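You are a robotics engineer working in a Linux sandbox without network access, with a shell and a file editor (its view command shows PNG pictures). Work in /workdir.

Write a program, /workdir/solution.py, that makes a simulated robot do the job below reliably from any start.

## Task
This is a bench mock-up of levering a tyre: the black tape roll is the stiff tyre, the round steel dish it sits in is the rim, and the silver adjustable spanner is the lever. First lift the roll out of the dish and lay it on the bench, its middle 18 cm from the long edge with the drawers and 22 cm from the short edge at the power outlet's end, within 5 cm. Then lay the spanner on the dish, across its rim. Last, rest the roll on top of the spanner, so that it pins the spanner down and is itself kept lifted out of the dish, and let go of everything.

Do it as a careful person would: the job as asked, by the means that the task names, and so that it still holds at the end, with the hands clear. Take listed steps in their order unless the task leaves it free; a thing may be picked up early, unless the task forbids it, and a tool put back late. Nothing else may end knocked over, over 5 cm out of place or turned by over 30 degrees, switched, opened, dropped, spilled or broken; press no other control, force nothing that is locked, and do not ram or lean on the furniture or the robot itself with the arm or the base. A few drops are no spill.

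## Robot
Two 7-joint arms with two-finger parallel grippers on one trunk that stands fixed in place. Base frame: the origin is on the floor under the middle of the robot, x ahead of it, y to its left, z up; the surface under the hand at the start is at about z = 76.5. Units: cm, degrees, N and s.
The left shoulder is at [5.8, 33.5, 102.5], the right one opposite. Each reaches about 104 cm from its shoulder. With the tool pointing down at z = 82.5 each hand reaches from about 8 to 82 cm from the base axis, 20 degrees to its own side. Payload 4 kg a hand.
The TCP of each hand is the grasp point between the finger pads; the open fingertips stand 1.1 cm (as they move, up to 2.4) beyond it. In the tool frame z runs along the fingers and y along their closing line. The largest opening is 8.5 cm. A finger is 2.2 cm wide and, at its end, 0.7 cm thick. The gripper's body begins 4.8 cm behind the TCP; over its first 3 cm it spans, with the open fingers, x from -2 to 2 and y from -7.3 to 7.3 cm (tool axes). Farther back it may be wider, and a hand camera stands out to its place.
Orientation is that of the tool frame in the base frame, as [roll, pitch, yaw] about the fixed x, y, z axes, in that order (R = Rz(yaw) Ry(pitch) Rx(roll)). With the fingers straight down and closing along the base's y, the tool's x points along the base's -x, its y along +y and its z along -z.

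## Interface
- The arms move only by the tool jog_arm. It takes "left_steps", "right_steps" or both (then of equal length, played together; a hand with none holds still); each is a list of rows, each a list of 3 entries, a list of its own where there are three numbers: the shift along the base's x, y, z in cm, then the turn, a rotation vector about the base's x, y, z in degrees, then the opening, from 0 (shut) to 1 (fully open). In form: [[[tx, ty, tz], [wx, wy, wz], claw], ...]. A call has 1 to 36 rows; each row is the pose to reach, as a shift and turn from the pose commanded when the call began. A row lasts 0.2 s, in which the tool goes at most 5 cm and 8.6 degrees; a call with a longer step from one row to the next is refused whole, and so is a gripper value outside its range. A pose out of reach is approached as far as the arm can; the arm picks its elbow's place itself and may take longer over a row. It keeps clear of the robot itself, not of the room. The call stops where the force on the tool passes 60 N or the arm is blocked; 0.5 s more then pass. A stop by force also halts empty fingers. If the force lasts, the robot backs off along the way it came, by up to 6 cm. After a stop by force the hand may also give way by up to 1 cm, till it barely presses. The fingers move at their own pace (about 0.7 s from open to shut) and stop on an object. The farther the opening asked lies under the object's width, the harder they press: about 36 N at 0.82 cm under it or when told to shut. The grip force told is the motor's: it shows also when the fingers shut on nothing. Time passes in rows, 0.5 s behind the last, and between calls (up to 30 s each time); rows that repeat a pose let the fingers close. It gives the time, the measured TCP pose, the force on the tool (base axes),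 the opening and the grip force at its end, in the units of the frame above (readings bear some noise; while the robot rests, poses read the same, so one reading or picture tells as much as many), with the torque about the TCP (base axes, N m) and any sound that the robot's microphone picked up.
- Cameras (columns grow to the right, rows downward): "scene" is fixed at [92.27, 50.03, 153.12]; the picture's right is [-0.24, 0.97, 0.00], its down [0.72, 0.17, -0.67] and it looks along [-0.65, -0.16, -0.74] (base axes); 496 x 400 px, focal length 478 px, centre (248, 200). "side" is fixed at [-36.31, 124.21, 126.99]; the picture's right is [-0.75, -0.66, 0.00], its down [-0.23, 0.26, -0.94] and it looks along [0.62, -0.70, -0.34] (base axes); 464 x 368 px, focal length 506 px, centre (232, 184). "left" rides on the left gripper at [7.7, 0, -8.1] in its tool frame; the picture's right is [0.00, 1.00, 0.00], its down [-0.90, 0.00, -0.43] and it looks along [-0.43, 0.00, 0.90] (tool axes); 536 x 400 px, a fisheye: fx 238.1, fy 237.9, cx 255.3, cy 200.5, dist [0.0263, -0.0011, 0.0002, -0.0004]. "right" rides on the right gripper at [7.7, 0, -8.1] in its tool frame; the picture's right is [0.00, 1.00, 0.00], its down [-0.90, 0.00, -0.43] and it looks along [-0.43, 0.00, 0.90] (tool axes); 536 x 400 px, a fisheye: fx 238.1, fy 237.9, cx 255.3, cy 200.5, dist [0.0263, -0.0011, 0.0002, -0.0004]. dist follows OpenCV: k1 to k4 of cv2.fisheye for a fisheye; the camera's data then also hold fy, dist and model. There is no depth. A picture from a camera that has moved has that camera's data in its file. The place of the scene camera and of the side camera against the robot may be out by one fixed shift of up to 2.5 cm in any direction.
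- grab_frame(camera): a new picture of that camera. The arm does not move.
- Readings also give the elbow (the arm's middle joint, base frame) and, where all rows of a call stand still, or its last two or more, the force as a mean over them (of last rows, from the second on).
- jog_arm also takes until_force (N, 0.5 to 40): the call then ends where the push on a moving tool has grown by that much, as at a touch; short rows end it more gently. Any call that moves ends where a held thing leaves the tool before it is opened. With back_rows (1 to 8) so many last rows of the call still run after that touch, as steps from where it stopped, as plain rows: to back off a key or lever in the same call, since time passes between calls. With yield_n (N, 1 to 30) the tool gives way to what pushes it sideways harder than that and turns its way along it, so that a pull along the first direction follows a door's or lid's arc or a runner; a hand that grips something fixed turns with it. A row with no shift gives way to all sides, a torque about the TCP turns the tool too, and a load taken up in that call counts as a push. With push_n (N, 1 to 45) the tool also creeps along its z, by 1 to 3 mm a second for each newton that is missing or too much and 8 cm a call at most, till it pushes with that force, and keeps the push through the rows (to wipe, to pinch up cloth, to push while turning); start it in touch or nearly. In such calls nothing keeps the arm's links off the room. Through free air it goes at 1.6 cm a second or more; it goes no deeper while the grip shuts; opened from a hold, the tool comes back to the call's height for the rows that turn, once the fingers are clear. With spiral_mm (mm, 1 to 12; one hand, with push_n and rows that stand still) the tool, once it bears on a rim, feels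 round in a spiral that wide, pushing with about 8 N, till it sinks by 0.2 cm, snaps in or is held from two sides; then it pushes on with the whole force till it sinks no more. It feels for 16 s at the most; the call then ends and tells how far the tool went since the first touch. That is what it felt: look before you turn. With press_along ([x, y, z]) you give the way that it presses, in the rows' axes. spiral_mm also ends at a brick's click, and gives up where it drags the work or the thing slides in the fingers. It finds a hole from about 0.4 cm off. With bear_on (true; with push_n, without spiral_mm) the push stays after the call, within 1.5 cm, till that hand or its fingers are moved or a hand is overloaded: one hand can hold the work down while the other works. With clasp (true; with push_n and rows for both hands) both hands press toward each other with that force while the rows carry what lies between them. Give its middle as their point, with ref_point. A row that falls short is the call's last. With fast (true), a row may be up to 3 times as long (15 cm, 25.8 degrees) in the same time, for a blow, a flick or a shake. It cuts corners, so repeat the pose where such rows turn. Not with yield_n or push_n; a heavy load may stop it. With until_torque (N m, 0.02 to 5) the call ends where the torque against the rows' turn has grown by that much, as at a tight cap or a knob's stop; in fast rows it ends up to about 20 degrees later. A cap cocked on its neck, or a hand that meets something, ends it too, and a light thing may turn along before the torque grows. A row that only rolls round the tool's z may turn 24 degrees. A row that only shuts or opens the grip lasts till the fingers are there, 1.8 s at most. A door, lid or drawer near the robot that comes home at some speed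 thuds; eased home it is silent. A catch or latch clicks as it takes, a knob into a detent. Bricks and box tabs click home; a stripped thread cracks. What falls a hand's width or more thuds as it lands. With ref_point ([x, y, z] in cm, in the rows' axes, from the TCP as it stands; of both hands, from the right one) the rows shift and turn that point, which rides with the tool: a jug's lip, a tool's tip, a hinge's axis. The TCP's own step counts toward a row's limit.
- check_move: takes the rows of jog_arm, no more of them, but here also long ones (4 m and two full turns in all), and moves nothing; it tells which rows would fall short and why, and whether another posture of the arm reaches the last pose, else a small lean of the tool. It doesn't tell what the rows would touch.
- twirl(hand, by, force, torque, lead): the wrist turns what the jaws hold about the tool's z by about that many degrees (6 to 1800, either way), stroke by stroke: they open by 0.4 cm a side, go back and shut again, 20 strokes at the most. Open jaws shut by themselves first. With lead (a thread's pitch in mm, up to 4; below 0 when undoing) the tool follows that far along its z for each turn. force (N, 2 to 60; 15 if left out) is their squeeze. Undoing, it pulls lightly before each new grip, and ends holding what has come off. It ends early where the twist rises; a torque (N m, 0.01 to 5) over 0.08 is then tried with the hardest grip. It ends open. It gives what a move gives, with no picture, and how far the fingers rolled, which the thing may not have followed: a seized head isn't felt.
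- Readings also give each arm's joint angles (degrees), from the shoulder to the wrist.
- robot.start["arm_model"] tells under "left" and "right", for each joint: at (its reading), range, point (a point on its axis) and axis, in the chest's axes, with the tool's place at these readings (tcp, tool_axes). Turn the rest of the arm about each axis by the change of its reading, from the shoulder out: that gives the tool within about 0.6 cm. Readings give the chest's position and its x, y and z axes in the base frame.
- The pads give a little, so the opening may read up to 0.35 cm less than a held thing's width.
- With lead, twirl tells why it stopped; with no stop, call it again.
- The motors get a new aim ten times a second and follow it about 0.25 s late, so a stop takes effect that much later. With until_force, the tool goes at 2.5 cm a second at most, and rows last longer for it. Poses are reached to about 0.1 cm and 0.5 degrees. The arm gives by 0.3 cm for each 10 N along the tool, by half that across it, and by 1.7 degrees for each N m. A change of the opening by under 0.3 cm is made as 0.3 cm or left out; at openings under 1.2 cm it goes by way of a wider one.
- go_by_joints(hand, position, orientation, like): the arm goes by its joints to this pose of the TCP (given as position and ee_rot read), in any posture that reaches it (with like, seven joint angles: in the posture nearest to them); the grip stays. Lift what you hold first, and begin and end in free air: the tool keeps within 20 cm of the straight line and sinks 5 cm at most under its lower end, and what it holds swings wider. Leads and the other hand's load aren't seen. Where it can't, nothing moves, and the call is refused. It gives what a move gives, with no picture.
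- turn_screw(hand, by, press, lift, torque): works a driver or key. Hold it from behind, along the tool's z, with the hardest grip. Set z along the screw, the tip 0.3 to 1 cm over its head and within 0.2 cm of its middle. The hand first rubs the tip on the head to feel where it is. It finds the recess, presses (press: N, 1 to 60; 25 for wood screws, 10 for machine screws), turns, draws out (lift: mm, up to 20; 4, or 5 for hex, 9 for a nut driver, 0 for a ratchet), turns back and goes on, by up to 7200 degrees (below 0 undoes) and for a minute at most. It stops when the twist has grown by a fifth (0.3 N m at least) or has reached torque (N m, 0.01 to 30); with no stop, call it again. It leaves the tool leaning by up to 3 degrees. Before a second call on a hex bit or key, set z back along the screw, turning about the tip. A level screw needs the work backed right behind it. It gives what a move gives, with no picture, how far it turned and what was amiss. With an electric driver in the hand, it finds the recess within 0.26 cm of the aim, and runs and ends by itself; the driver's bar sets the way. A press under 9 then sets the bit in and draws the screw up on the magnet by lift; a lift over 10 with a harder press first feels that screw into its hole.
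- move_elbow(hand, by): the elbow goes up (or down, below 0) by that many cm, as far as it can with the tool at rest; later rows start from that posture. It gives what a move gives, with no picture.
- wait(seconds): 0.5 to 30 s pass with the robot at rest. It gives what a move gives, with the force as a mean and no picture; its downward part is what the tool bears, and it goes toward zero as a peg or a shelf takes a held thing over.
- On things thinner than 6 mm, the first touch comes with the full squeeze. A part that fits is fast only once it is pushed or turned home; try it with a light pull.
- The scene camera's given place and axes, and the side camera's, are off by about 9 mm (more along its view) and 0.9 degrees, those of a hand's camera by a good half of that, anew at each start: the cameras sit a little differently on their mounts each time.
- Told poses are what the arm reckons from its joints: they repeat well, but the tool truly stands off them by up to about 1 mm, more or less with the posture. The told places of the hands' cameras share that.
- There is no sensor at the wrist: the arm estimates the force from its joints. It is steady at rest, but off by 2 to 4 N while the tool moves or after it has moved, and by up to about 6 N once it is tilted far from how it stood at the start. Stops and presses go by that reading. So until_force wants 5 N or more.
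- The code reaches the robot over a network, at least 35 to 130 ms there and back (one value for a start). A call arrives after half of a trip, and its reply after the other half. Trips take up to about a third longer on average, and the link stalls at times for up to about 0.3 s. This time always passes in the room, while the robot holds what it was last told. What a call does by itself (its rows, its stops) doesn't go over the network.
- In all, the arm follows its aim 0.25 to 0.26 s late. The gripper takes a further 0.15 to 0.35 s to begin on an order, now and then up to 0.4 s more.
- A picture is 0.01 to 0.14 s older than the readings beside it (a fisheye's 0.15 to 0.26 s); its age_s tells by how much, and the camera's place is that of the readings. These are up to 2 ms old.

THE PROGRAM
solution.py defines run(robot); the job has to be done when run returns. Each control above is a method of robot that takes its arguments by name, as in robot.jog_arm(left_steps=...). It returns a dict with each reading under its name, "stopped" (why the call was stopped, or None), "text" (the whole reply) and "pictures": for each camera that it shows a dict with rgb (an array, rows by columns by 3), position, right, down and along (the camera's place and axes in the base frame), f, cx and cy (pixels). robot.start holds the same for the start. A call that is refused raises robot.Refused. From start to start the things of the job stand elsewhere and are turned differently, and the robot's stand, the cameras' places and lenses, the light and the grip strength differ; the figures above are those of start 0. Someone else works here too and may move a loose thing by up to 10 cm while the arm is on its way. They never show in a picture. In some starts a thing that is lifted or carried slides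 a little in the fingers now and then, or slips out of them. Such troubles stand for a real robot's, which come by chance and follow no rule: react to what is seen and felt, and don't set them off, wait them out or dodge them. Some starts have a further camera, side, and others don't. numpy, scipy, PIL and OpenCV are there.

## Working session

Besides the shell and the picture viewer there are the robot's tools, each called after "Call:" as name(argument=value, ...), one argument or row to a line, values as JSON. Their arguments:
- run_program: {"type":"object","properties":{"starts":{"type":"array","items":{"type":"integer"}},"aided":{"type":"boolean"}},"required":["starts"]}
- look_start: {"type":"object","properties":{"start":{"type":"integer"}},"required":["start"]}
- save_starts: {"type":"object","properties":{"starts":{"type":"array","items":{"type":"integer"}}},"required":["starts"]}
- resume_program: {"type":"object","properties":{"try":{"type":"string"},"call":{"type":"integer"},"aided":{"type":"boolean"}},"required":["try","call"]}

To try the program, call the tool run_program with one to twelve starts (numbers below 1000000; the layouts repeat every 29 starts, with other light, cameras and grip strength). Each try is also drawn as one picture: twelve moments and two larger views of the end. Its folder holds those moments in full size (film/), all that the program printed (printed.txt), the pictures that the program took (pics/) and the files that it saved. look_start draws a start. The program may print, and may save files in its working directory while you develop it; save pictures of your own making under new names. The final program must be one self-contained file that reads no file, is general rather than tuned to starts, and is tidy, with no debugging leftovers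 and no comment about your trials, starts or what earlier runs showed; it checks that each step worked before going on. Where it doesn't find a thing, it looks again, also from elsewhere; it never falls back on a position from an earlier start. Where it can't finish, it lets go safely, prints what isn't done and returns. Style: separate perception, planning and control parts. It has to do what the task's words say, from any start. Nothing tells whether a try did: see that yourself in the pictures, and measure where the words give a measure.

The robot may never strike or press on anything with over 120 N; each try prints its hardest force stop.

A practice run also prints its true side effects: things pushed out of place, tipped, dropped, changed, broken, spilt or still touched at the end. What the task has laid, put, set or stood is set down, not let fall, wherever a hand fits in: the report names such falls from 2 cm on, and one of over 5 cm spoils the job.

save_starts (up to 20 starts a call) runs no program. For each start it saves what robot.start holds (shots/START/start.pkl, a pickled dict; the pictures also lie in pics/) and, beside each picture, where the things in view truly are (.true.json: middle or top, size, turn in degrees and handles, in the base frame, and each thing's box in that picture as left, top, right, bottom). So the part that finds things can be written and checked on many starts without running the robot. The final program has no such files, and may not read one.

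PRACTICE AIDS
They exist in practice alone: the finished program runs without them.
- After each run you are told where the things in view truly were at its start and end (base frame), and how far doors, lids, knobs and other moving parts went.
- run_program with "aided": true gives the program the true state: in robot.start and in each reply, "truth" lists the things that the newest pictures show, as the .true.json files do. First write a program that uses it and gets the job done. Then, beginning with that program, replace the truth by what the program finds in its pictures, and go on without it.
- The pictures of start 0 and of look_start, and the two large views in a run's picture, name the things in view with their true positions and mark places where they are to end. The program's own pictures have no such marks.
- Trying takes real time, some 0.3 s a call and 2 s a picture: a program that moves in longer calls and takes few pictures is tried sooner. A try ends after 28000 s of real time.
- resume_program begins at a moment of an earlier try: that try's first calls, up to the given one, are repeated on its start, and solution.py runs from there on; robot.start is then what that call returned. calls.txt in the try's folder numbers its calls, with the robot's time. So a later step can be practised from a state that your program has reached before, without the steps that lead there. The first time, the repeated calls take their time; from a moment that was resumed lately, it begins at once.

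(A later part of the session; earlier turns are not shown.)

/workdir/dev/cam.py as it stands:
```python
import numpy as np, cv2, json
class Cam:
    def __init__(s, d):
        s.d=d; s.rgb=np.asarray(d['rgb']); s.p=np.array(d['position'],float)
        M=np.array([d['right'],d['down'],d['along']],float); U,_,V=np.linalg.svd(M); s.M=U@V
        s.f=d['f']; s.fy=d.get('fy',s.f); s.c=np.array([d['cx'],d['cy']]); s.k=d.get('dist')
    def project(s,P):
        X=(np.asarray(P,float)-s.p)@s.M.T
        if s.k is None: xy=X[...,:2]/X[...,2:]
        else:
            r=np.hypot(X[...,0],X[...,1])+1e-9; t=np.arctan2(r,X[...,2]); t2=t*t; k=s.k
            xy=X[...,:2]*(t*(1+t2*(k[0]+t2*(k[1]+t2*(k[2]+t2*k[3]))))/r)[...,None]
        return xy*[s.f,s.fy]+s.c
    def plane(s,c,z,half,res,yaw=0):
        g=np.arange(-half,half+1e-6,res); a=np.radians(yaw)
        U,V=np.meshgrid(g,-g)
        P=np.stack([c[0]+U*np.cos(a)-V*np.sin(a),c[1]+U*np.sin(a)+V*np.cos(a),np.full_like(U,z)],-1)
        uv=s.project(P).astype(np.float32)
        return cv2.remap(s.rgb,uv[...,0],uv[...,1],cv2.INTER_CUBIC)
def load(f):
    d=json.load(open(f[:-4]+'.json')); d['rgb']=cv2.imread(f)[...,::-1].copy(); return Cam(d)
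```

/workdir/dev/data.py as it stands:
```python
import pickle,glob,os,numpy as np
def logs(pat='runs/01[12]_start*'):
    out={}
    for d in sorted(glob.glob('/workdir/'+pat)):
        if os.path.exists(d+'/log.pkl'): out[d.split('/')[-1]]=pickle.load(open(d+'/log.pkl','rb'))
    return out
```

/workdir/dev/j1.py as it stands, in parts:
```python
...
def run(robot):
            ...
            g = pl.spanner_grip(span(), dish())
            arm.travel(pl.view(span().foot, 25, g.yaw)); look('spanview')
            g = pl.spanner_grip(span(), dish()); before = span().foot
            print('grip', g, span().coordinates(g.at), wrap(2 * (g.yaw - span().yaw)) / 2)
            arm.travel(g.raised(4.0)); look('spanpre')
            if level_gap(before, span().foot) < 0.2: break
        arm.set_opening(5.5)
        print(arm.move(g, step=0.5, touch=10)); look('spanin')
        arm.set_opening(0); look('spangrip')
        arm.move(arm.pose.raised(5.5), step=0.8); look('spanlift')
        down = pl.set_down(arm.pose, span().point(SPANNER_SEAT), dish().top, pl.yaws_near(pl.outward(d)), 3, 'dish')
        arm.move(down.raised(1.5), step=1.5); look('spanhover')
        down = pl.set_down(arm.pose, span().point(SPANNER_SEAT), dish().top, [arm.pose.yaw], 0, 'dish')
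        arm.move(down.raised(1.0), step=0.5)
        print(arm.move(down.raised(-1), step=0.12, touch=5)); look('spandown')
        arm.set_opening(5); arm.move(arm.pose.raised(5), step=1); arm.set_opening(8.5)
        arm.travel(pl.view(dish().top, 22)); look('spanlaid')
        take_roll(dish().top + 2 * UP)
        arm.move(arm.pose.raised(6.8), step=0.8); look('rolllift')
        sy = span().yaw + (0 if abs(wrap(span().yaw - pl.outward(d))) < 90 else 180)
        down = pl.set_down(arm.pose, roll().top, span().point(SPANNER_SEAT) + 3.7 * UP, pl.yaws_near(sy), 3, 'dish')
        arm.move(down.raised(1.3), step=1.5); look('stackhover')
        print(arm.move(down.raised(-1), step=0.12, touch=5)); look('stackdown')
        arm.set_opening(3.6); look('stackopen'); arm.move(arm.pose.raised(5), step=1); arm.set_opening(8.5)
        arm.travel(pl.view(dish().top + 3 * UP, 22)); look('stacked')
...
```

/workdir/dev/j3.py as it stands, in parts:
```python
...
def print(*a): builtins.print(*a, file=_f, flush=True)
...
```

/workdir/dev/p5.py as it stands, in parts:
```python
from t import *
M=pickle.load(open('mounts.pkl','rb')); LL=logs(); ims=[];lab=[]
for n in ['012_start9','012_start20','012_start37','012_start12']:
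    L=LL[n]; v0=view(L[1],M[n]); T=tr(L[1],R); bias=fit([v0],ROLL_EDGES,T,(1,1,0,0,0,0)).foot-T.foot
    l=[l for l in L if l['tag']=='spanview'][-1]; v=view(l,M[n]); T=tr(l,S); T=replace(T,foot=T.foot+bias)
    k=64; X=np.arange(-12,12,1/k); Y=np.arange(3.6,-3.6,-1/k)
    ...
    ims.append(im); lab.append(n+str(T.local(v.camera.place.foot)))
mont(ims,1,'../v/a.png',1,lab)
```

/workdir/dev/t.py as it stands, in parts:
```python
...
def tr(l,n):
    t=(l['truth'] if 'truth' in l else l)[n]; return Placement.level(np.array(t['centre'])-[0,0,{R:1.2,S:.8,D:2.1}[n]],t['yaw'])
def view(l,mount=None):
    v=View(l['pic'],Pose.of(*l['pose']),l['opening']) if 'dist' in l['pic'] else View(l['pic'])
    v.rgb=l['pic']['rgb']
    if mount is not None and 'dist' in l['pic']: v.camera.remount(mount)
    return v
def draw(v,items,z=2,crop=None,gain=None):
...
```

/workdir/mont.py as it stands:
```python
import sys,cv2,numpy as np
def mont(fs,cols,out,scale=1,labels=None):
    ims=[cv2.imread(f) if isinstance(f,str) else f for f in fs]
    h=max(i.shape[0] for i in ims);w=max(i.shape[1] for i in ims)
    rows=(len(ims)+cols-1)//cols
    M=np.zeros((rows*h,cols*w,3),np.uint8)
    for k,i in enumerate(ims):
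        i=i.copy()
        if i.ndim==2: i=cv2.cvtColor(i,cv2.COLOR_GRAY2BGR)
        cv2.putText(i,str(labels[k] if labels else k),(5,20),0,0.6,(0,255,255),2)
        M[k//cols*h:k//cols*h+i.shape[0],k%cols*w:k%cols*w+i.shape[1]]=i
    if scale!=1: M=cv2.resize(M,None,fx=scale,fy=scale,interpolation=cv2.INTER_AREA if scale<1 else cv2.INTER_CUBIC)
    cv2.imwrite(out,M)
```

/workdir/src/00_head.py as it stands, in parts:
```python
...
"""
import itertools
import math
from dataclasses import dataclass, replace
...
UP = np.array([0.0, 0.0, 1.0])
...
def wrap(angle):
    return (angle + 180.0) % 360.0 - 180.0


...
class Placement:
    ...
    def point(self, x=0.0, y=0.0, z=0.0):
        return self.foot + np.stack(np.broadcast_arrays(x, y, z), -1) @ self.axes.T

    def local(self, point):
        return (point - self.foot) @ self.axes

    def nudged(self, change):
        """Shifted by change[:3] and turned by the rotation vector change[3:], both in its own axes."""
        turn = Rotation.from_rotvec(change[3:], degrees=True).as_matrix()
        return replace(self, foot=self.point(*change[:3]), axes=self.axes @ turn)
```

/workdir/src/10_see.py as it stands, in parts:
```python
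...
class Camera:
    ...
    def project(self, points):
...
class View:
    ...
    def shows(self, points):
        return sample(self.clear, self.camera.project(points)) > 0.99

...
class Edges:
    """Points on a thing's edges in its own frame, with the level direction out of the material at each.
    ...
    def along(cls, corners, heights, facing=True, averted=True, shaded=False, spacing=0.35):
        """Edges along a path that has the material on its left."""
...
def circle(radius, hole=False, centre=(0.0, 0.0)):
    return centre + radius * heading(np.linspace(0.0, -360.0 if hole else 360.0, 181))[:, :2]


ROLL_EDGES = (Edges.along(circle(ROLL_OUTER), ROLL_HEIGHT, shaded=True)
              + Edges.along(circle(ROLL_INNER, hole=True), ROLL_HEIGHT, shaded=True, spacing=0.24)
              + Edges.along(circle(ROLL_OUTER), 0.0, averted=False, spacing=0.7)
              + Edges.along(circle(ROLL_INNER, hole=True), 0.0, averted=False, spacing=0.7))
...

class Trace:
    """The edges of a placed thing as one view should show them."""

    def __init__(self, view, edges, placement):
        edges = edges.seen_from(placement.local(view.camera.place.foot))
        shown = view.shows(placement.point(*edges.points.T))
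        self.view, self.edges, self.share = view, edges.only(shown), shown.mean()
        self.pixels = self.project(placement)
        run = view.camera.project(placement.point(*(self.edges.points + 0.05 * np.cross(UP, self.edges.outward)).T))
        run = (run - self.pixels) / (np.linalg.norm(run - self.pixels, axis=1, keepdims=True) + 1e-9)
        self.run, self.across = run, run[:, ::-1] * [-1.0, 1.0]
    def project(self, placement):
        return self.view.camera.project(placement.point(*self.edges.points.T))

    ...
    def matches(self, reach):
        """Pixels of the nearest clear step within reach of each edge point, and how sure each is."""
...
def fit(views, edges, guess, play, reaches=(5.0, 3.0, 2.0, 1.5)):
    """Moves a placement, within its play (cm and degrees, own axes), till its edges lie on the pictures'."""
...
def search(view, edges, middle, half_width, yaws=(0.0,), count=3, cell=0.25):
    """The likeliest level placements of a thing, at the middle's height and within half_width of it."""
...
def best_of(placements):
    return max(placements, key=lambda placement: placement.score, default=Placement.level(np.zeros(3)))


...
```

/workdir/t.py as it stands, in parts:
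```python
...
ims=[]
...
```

View /workdir/v/a.png

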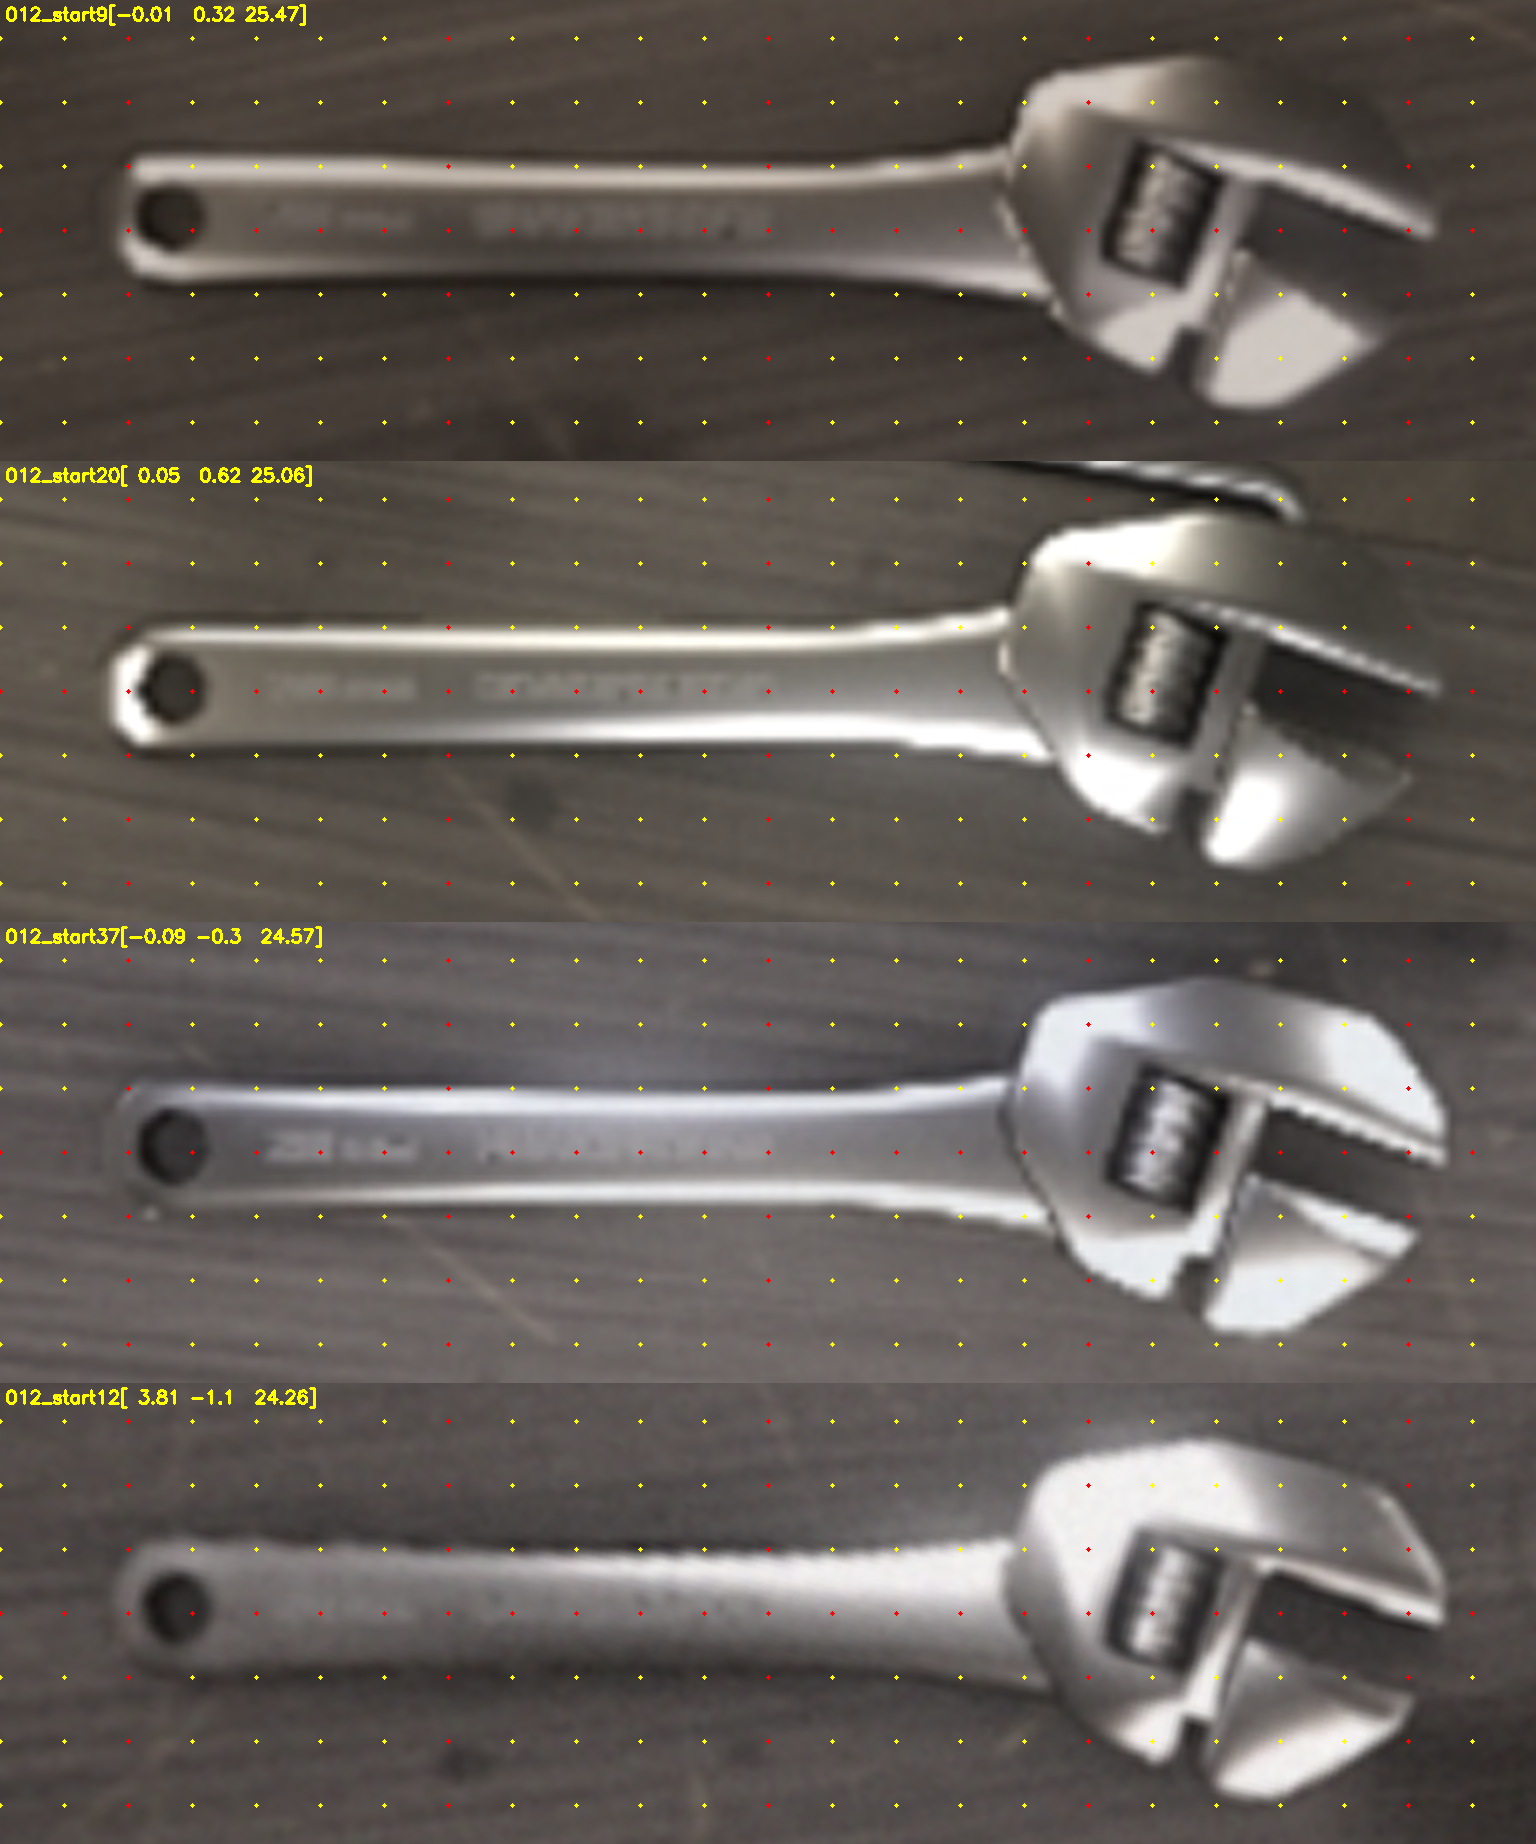

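```bash
cd /workdir && python3 - <<'E'
s=open('src/10_see.py').read()
s=s.replace('''

class Trace:''','''SPANNER_EDGES = functools.reduce(operator.add, [
    Edges.along([(3.8, 1.15), (1.2, 0.9), (-4.0, 0.9), (-9.4, 1.03), (-10.1, 0.7), (-10.35, 0.0), (-10.1, -0.7),
                 (-9.4, -1.03), (-4.0, -0.9), (1.2, -0.9), (4.4, -1.2)], 0.6, spacing=0.5),
    Edges.along([(6.5, -1.7), (6.15, -2.35), (4.9, -1.9), (4.4, -1.2), (3.9, -0.3), (3.7, 0.4), (4.0, 1.85),
                 (4.35, 2.3), (6.85, 2.67), (9.4, 2.0), (10.1, 1.35), (10.55, 0.6), (10.55, -0.25), (7.8, 0.7),
                 (7.5, -0.45), (10.1, -1.35), (9.9, -1.75), (8.1, -2.88), (7.2, -2.9), (6.85, -2.65),
                 (7.0, -1.75)], 1.0, spacing=0.25),
    Edges.along([(5.75, 1.32), (7.05, 0.9), (6.45, -1.0), (5.15, -0.52), (5.75, 1.32)], 1.4, spacing=0.2),
    Edges.along(circle(0.53, hole=True, centre=(-9.3, 0.0)), 0.8, spacing=0.2)])


class Trace:''')
open('src/10_see.py','w').write(s)
E
sed -i 's/^import itertools$/import functools\nimport itertools/; s/^import math$/import math\nimport operator/' src/00_head.py
cd dev && cat > p6.py <<'E'
from t import *
M=pickle.load(open('mounts.pkl','rb')); LL=logs(); ims=[];lab=[]
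res={}
for n,L in LL.items():
    v0=view(L[1],M[n]); T=tr(L[1],R); bias=fit([v0],ROLL_EDGES,T,(1,1,0,0,0,0)).foot-T.foot
    for i,l in enumerate(L):
        tag=l['tag']
        if 'dist' not in l['pic']: continue
        v=view(l,M[n]); T=tr(l,S); T=replace(T,foot=T.foot+bias); t0=time.time()
        if tag in ('spanview','spanpre','spanlaid','stacked'):
            c=search(v,SPANNER_EDGES,T.foot+[1,1,0],12,np.arange(0,360,4),cell=.2); p=best_of(fit([v],SPANNER_EDGES,x,(1,1,0,0,0,5)) for x in c)
            q=fit([v],SPANNER_EDGES,p,(1,1,1,5,5,5))
        elif tag in ('spangrip','spanlift','spanhover'):
            p=fit([v],SPANNER_EDGES,T.nudged([.3,.1,0,0,0,2]),(1,1,0,0,0,5),(12,8,5,3,2)); q=fit([v],SPANNER_EDGES,p,(1,1,.3,3,5,5)); c=[p,p]
        else: continue
        res.setdefault(tag,[]).append(np.r_[int(n[9:]),T.local(p.foot)[:2],wrap(p.yaw-T.yaw),p.score,c[0].score,c[1].score,T.local(q.foot),q.lean,l['truth'][S]['tilt'],q.score])
        if n[9:] in('9','24','43') and tag in('spanpre','spanlift','spanlaid','spanview'): ims.append(draw(v,[(SPANNER_EDGES,p)],1.8,480)); lab.append(n[9:]+tag)
for k,r in res.items():
    r=np.array(r); print(k,len(r)); print(r)
mont(ims[:12],4,'../v/a.png',1,lab)
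E
python3 p6.py
```

```text
spanview 13
[[ 3.    0.02  0.12 -1.06  0.77  0.64  0.48  0.06  0.16 -0.23  1.98  0.    0.83]
 [12.    0.04  0.06 -0.18  0.69  0.65  0.46  0.01  0.07 -0.11  1.18  0.    0.72]
 [17.    0.04  0.06 -0.53  0.75  0.69  0.42  0.06  0.18 -0.02  9.56  0.    0.75]
 [20.    0.01  0.04 -0.41  0.73  0.61  0.41  0.03  0.08 -0.12  3.14  0.    0.72]
 [20.    0.05  0.1   0.4   0.73  0.7   0.45  0.04  0.13 -0.02  3.32  0.    0.73]
 [24.   -0.03  0.07 -0.07  0.73  0.55  0.39 -0.01  0.11  0.01  3.59  0.    0.74]
 [37.    0.02  0.08  0.04  0.83  0.73  0.48  0.09  0.11 -0.06  2.11  0.    0.81]
 [43.    0.1   0.1  -0.82  0.82  0.71  0.5   0.13  0.12 -0.01  2.4   0.    0.82]
 [52.    0.08  0.05 -0.11  0.82  0.8   0.48  0.12  0.05 -0.01  1.08  0.    0.82]
 [57.   -0.08  0.26  0.27  0.64  0.62  0.41 -0.07  0.4  -0.01 11.1   0.    0.71]
 [ 7.   -0.01  0.11 -0.65  0.79  0.64  0.38 -0.02  0.16 -0.07  3.38  0.    0.8 ]
 [ 9.   -0.01  0.04  0.16  0.71  0.67  0.48  0.06  0.07 -0.18  2.76  0.    0.75]
 [ 9.   -0.01  0.16 -0.46  0.67  0.58  0.44  0.05  0.23 -0.16  5.55  0.    0.72]]
spanpre 13
[[ 3.   -0.06 -0.01 -0.96  0.61  0.49  0.3  -0.02 -0.01 -0.2   1.01  0.    0.68]
 [12.   -0.08 -0.19  1.33  0.43  0.45  0.38 -0.09 -0.15  0.05  3.97  0.    0.49]
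 [17.   -0.1   0.01 -0.14  0.58  0.66  0.42 -0.08  0.03 -0.17  0.98  0.    0.63]
 [20.    0.05 -0.31 -0.5   0.61  0.62  0.47 -0.02 -0.15 -0.13  5.94  0.    0.69]
 [20.   -0.14  0.13 -0.09  0.69  0.76  0.53 -0.14  0.14 -0.07  2.62  0.    0.74]
 [24.   -0.06 -0.13  1.73  0.49  0.49  0.42  0.01 -0.05 -0.34  5.16  0.    0.53]
 [37.    0.17  0.09  0.3   0.65  0.71  0.41  0.03  0.1  -0.28  3.56  0.    0.74]
 [43.    0.17  0.18 -1.18  0.66  0.62  0.48  0.26  0.21 -0.59  8.64  0.    0.71]
 [52.    0.24  0.02  0.26  0.67  0.57  0.4   0.32  0.02 -0.48  3.26  0.    0.7 ]
 [57.   -0.05  0.13  0.45  0.54  0.53  0.37 -0.06  0.21  0.08  6.67  0.    0.58]
 [ 7.   -0.03  0.07 -0.84  0.66  0.54  0.31 -0.03  0.14  0.06  5.59  0.    0.67]
 [ 9.   -0.3   0.15 -0.31  0.57  0.67  0.49 -0.26  0.22  0.04  3.48  0.    0.58]
 [ 9.   -0.18  0.11 -0.22  0.71  0.62  0.5  -0.2   0.14 -0.04  1.91  0.    0.72]]
spangrip 11
[[ 3.    0.25 -0.07 -0.58  0.64  0.64  0.64  0.35 -0.05 -0.47  4.32  1.    0.71]
 [12.    0.05 -0.07 -0.98  0.64  0.64  0.64  0.01 -0.08  0.11  1.08  0.    0.68]
 [17.   -0.08  0.09 -0.97  0.53  0.53  0.53 -0.    0.07 -0.56  4.16  0.    0.57]
 [20.    0.07  0.09  0.5   0.45  0.45  0.45  0.01  0.12 -0.05  3.73  0.    0.5 ]
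 [24.    0.08 -0.02  0.43  0.61  0.61  0.61  0.14  0.06 -0.28  5.39  1.    0.65]
 [37.    0.06  0.22  0.53  0.51  0.51  0.51 -0.02  0.21 -0.15  3.46  0.    0.61]
 [43.    0.07  0.14 -0.68  0.64  0.64  0.64  0.09  0.18 -0.56  4.45  2.    0.67]
 [52.    0.28 -0.01  0.87  0.66  0.66  0.66  0.24 -0.01 -0.03  0.96  1.    0.65]
 [57.    0.05  0.32  0.48  0.38  0.38  0.38 -0.05  0.37  0.4   7.22  0.    0.47]
 [ 7.   -0.02 -0.08 -0.76  0.68  0.68  0.68  0.19 -0.07 -0.2   4.29  1.    0.63]
 [ 9.   -0.18  0.07  0.26  0.56  0.56  0.56 -0.18  0.07  0.02  0.82  1.    0.55]]
spanlift 9
[[ 3.    0.25 -0.05 -0.97  0.49  0.49  0.49  0.64 -0.03 -0.44  6.97  4.    0.59]
 [12.    0.09 -0.08 -1.02  0.5   0.5   0.5   0.04 -0.09  0.16  1.13  0.    0.54]
 [17.   -0.02 -0.   -0.21  0.55  0.55  0.55  0.07  0.04 -0.63  4.33  1.    0.54]
 [20.   -0.13 -0.06 -0.06  0.56  0.56  0.56 -0.1  -0.02  0.1   2.41  0.    0.67]
 [43.    0.12  0.02  0.46  0.62  0.62  0.62  0.1  -0.01  0.14  2.18  5.    0.59]
 [52.    0.29 -0.02  0.25  0.62  0.62  0.62  0.26 -0.03  0.06  1.42  1.    0.63]
 [57.   -0.01  0.07  0.01  0.38  0.38  0.38 -0.1   0.02  0.31  3.09  1.    0.46]
 [ 7.    0.08  0.08 -0.41  0.46  0.46  0.46  0.28  0.04 -0.19  3.8   2.    0.49]
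 [ 9.   -0.18  0.06  0.13  0.58  0.58  0.58 -0.18  0.05  0.02  1.21  1.    0.57]]
spanhover 8
[[ 3.    0.32  0.08 -1.03  0.56  0.56  0.56  0.29  0.06  0.25  2.47  4.    0.61]
 [12.    0.05 -0.03 -0.7   0.43  0.43  0.43 -0.11 -0.06  0.25  4.57  2.    0.46]
 [20.    0.34 -0.   -0.05  0.28  0.28  0.28  0.28 -0.01  0.06  1.85  5.    0.31]
 [43.   -0.06  0.07  1.13  0.53  0.53  0.53 -0.08  0.05  0.    2.4   5.    0.59]
 [52.    0.1   0.05  0.21  0.46  0.46  0.46  0.11  0.12 -0.28  5.8   1.    0.57]
 [57.   -0.06  0.14 -0.77  0.45  0.45  0.45 -0.07  0.28 -0.14  7.55  1.    0.46]
 [ 7.    0.04  0.04 -0.31  0.45  0.45  0.45 -0.06  0.08  0.14  3.31  2.    0.46]
 [ 9.   -0.19  0.16  0.02  0.49  0.49  0.49 -0.18  0.15  0.01  0.77  1.    0.54]]
spanlaid 8
[[ 3.    0.01  0.21 -0.55  0.65  0.63  0.37 -0.02  0.23  0.03  2.6   0.    0.62]
 [12.   -0.04  0.19 -0.55  0.65  0.62  0.41 -0.04  0.17 -0.07  1.9   0.    0.65]
 [20.   -0.1   0.23 -0.91  0.68  0.54  0.38 -0.06  0.12 -0.17  1.29  1.    0.73]
 [43.    0.    0.07 -1.06  0.73  0.66  0.4  -0.01  0.13 -0.1   3.56  0.    0.72]
 [52.    0.03  0.07  0.05  0.69  0.65  0.36  0.02  0.1  -0.1   2.16  0.    0.68]
 [57.   -0.    0.12  0.31  0.7   0.72  0.44  0.    0.13 -0.1   0.2   0.    0.73]
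 [ 7.    0.01 -0.03  0.29  0.5   0.63  0.4   0.03 -0.02 -0.06  0.69  0.    0.53]
 [ 9.   -0.03  0.15 -0.08  0.64  0.64  0.39 -0.01  0.15 -0.2   2.09  0.    0.7 ]]
stacked 8
[[ 3.    0.02  0.31 -1.32  0.5   0.49  0.32  0.07  0.31 -0.12  0.85  0.    0.53]
 [12.   -0.    0.29 -0.55  0.52  0.48  0.31  0.03  0.28 -0.23  1.42  0.    0.56]
 [20.   -0.12  0.06  0.22  0.49  0.4   0.28 -0.11  0.07 -0.27  1.44  1.    0.55]
 [43.    0.03  0.05 -1.1   0.56  0.49  0.25 -0.08  0.1  -0.32  1.38  0.    0.59]
 [52.    0.06  0.05  0.03  0.52  0.48  0.24  0.11  0.08 -0.14  2.57  0.    0.56]
 [57.   -0.06  0.16  0.33  0.58  0.54  0.3  -0.07  0.13 -0.23  5.06  0.    0.58]
 [ 7.    0.02  0.17 -0.62  0.48  0.47  0.26  0.04  0.23 -0.04  6.19  0.    0.47]
 [ 9.   -0.09  0.02  0.89  0.52  0.53  0.26 -0.1   0.12 -0.29  2.69  0.    0.56]]
```

View /workdir/v/a.png

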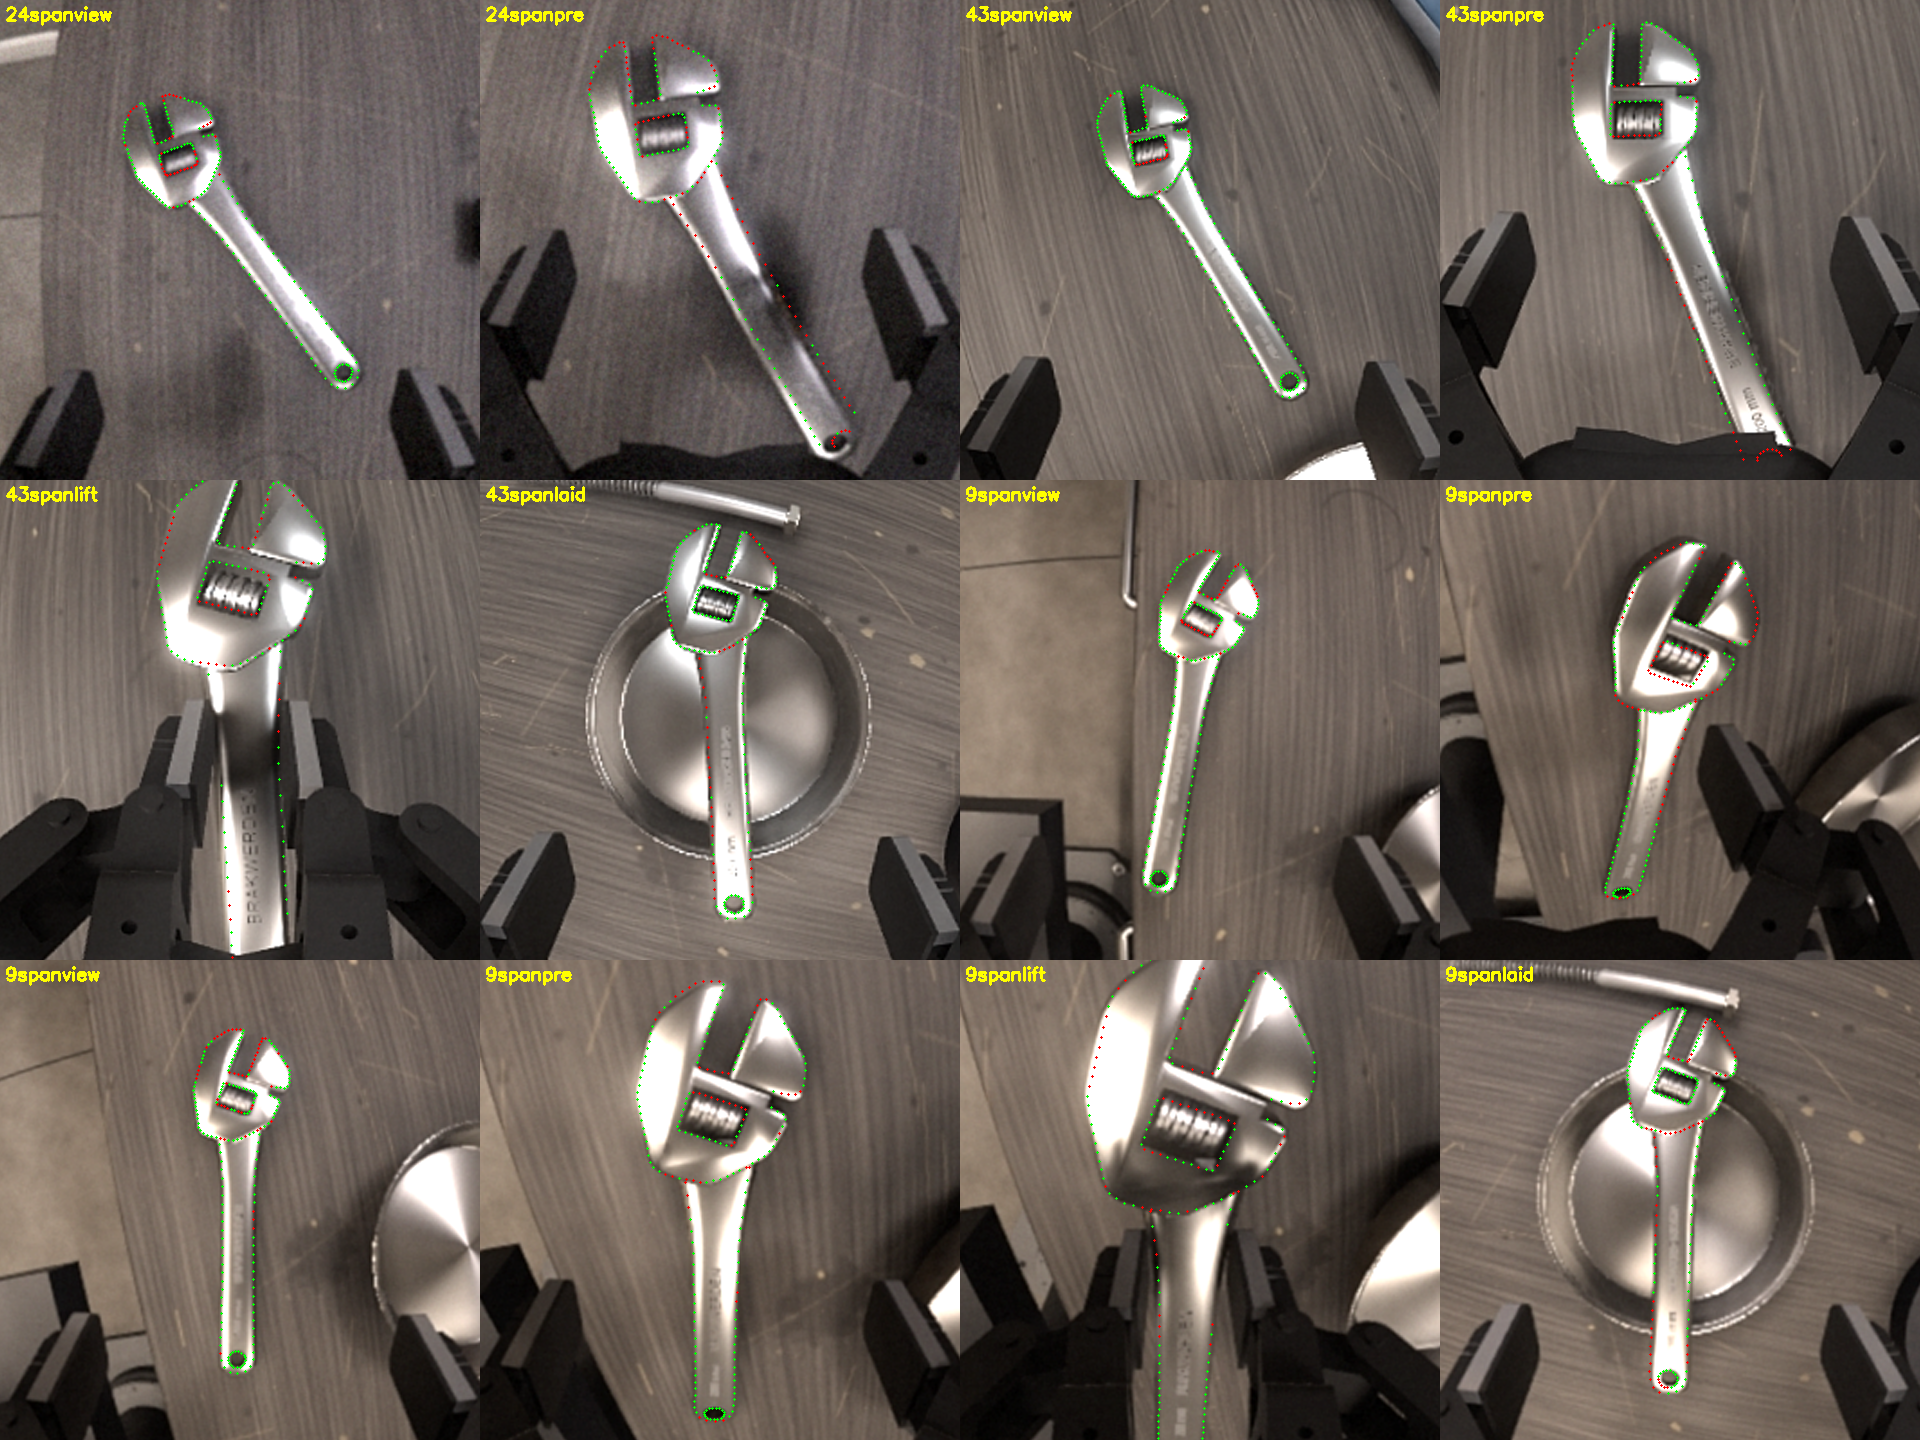

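```bash
cd /workdir/dev && cat > p7.py <<'E'
from t import *
import t as tt
M=pickle.load(open('mounts.pkl','rb')); LL=logs()
paths=[([(3.8, 1.15), (1.2, 0.9), (-4.0, 0.9), (-9.4, 1.03), (-10.1, 0.7), (-10.35, 0.0), (-10.1, -0.7),(-9.4, -1.03), (-4.0, -0.9), (1.2, -0.9), (4.4, -1.2)], 0.6,0.5),
([(6.5, -1.7), (6.15, -2.35), (4.9, -1.9), (4.4, -1.2), (3.9, -0.3), (3.7, 0.4), (4.0, 1.85),(4.35, 2.3), (6.85, 2.67), (9.4, 2.0), (10.1, 1.35), (10.55, 0.6), (10.55, -0.25), (7.8, 0.7),(7.5, -0.45), (10.1, -1.35), (9.9, -1.75), (8.1, -2.88), (7.2, -2.9), (6.85, -2.65),(7.0, -1.75)], 1.0,0.25),
([(5.75, 1.32), (7.05, 0.9), (6.45, -1.0), (5.15, -0.52), (5.75, 1.32)], 1.4,0.2),
([tuple(p) for p in circle(.53,True,(-9.3,0))[::30]],0.8,.2)]
V0=np.vstack([np.c_[p,np.full(len(p),z)] for p,z,_ in paths]); W=[];o=0
for p,z,sp in paths:
    for i in range(len(p)-1):
        k=max(1,round(np.hypot(*(np.array(p[i+1])-p[i]))/sp*1.5))
        for a in (np.arange(k)+.5)/k:
            w=np.zeros(len(V0)); w[o+i]=1-a; w[o+i+1]=a; W.append((w,o+i))
    o+=len(p)
seg=np.array([i for _,i in W]); W=np.array([w for w,_ in W])
def edges(V):
    out=np.cross(V[seg+1]-V[seg],UP); out/=np.linalg.norm(out,axis=1,keepdims=True); n=len(seg)
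    return Edges(W@V,out,np.ones(n,bool),np.ones(n,bool),np.zeros(n,bool))
obs=[]
for n,L in LL.items():
    v0=view(L[1],M[n]); T=tr(L[1],R); bias=fit([v0],ROLL_EDGES,T,(1,1,0,0,0,0)).foot-T.foot
    for l in L:
        if l['tag'] in('spanview','spanpre','spanin','spanlaid') and l['truth'][S]['tilt']<1:
            T=tr(l,S); obs.append([view(l,M[n]),replace(T,foot=T.foot+bias).nudged([0,.08,0,0,0,0]),None])
V=V0.copy()
for it in range(6):
    E=edges(V); A=[];b=[];sc=[]; use=np.zeros(len(seg)); cnt=np.zeros(len(seg))
    for ob in obs:
        v,T,_=ob; p=fit([v],E,T,(.15,.15,0,0,0,2),(4,3,2,2)); sc.append(p.score)
        shown=v.shows(p.point(*E.points.T)); tc=Trace(v,E,p); px,sure=tc.matches(3 if it<3 else 2)
        off=np.sum((px-tc.pixels)*tc.across,1); J=np.stack([np.sum((tc.project(p.nudged(np.eye(6)[k]*.01))-tc.pixels)*tc.across,1)/.01 for k in range(3)],1)
        w=sure/np.sqrt(1+off**2); A.append((W[shown][:,:,None]*J[:,None,:]).reshape(len(w),-1)*w[:,None]); b.append(off*w)
        use[shown]+=tc.matches(1.2)[1]; cnt[shown]+=1
    pr=np.diag(1/np.tile([.1,.1,.2],len(V)))*2
    A.append(pr); b.append(pr@(V0-V).ravel())
    V=V+np.linalg.lstsq(np.vstack(A),np.concatenate(b),rcond=None)[0].reshape(-1,3); print(it,np.mean(sc),np.min(sc))
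q=use/cnt
for i,p in enumerate(V): print(i,p,V0[i],'%.2f'%q[seg==i].mean() if (seg==i).any() else '')
E
python3 p7.py
```

```text
0 0.6355270612816627 0.35241371658975734
1 0.698873225978388 0.36582742989470096
2 0.7261848299491812 0.3521521697033036
3 0.7349928575759729 0.34340969955525863
4 0.7393465303130372 0.3430834447110141
5 0.7412857857900044 0.3675807777362714
0 [3.8  1.14 0.61] [3.8  1.15 0.6 ] 0.87
1 [1.2  0.85 0.55] [1.2 0.9 0.6] 0.92
2 [-4.    0.86  0.57] [-4.   0.9  0.6] 0.80
3 [-9.41  0.96  0.64] [-9.4   1.03  0.6 ] 0.52
4 [-10.09   0.71   0.63] [-10.1   0.7   0.6] 0.52
5 [-10.31   0.     0.44] [-10.35   0.     0.6 ] 0.50
6 [-10.09  -0.7    0.56] [-10.1  -0.7   0.6] 0.52
7 [-9.4  -0.94  0.61] [-9.4  -1.03  0.6 ] 0.83
8 [-4.   -0.84  0.56] [-4.  -0.9  0.6] 0.89
9 [ 1.21 -0.83  0.55] [ 1.2 -0.9  0.6] 0.92
10 [ 4.4  -1.23  0.65] [ 4.4 -1.2  0.6] 
11 [ 6.46 -1.68  1.16] [ 6.5 -1.7  1. ] 0.78
12 [ 6.12 -2.38  1.05] [ 6.15 -2.35  1.  ] 0.75
13 [ 4.91 -1.86  1.06] [ 4.9 -1.9  1. ] 0.71
14 [ 4.44 -1.19  1.08] [ 4.4 -1.2  1. ] 0.75
15 [ 3.92 -0.28  1.1 ] [ 3.9 -0.3  1. ] 0.62
16 [3.61 0.39 1.05] [3.7 0.4 1. ] 0.66
17 [4.05 1.85 1.05] [4.   1.85 1.  ] 0.70
18 [4.39 2.28 1.05] [4.35 2.3  1.  ] 0.83
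19 [6.9  2.69 1.06] [6.85 2.67 1.  ] 0.65
20 [9.33 2.04 1.19] [9.4 2.  1. ] 0.56
21 [10.    1.27  1.15] [10.1   1.35  1.  ] 0.61
22 [10.48  0.55  1.15] [10.55  0.6   1.  ] 0.55
23 [10.51 -0.25  1.1 ] [10.55 -0.25  1.  ] 0.85
24 [7.75 0.73 1.15] [7.8 0.7 1. ] 0.62
25 [ 7.34 -0.36  1.15] [ 7.5  -0.45  1.  ] 0.73
26 [10.03 -1.37  1.18] [10.1  -1.35  1.  ] 0.60
27 [ 9.82 -1.77  1.16] [ 9.9  -1.75  1.  ] 0.73
28 [ 8.05 -2.83  1.19] [ 8.1  -2.88  1.  ] 0.74
29 [ 7.22 -2.88  1.04] [ 7.2 -2.9  1. ] 0.62
30 [ 6.73 -2.63  1.05] [ 6.85 -2.65  1.  ] 0.73
31 [ 6.97 -1.74  1.09] [ 7.   -1.75  1.  ] 
32 [5.75 1.32 1.3 ] [5.75 1.32 1.4 ] 0.74
33 [7.2  0.81 1.22] [7.05 0.9  1.4 ] 0.85
34 [ 6.53 -1.09  1.21] [ 6.45 -1.    1.4 ] 0.78
35 [ 5.05 -0.58  1.24] [ 5.15 -0.52  1.4 ] 0.80
36 [5.73 1.33 1.22] [5.75 1.32 1.4 ] 
37 [-8.7  -0.04  0.76] [-8.77  0.    0.8 ] 0.64
38 [-8.97 -0.53  0.78] [-9.04 -0.46  0.8 ] 0.62
39 [-9.55 -0.53  0.76] [-9.57 -0.46  0.8 ] 0.58
40 [-9.82  0.    0.75] [-9.83 -0.    0.8 ] 0.63
41 [-9.55  0.51  0.78] [-9.57  0.46  0.8 ] 0.69
42 [-9.    0.57  0.8 ] [-9.04  0.46  0.8 ] 0.57
43 [-8.7   0.04  0.76] [-8.77  0.    0.8 ] 
```

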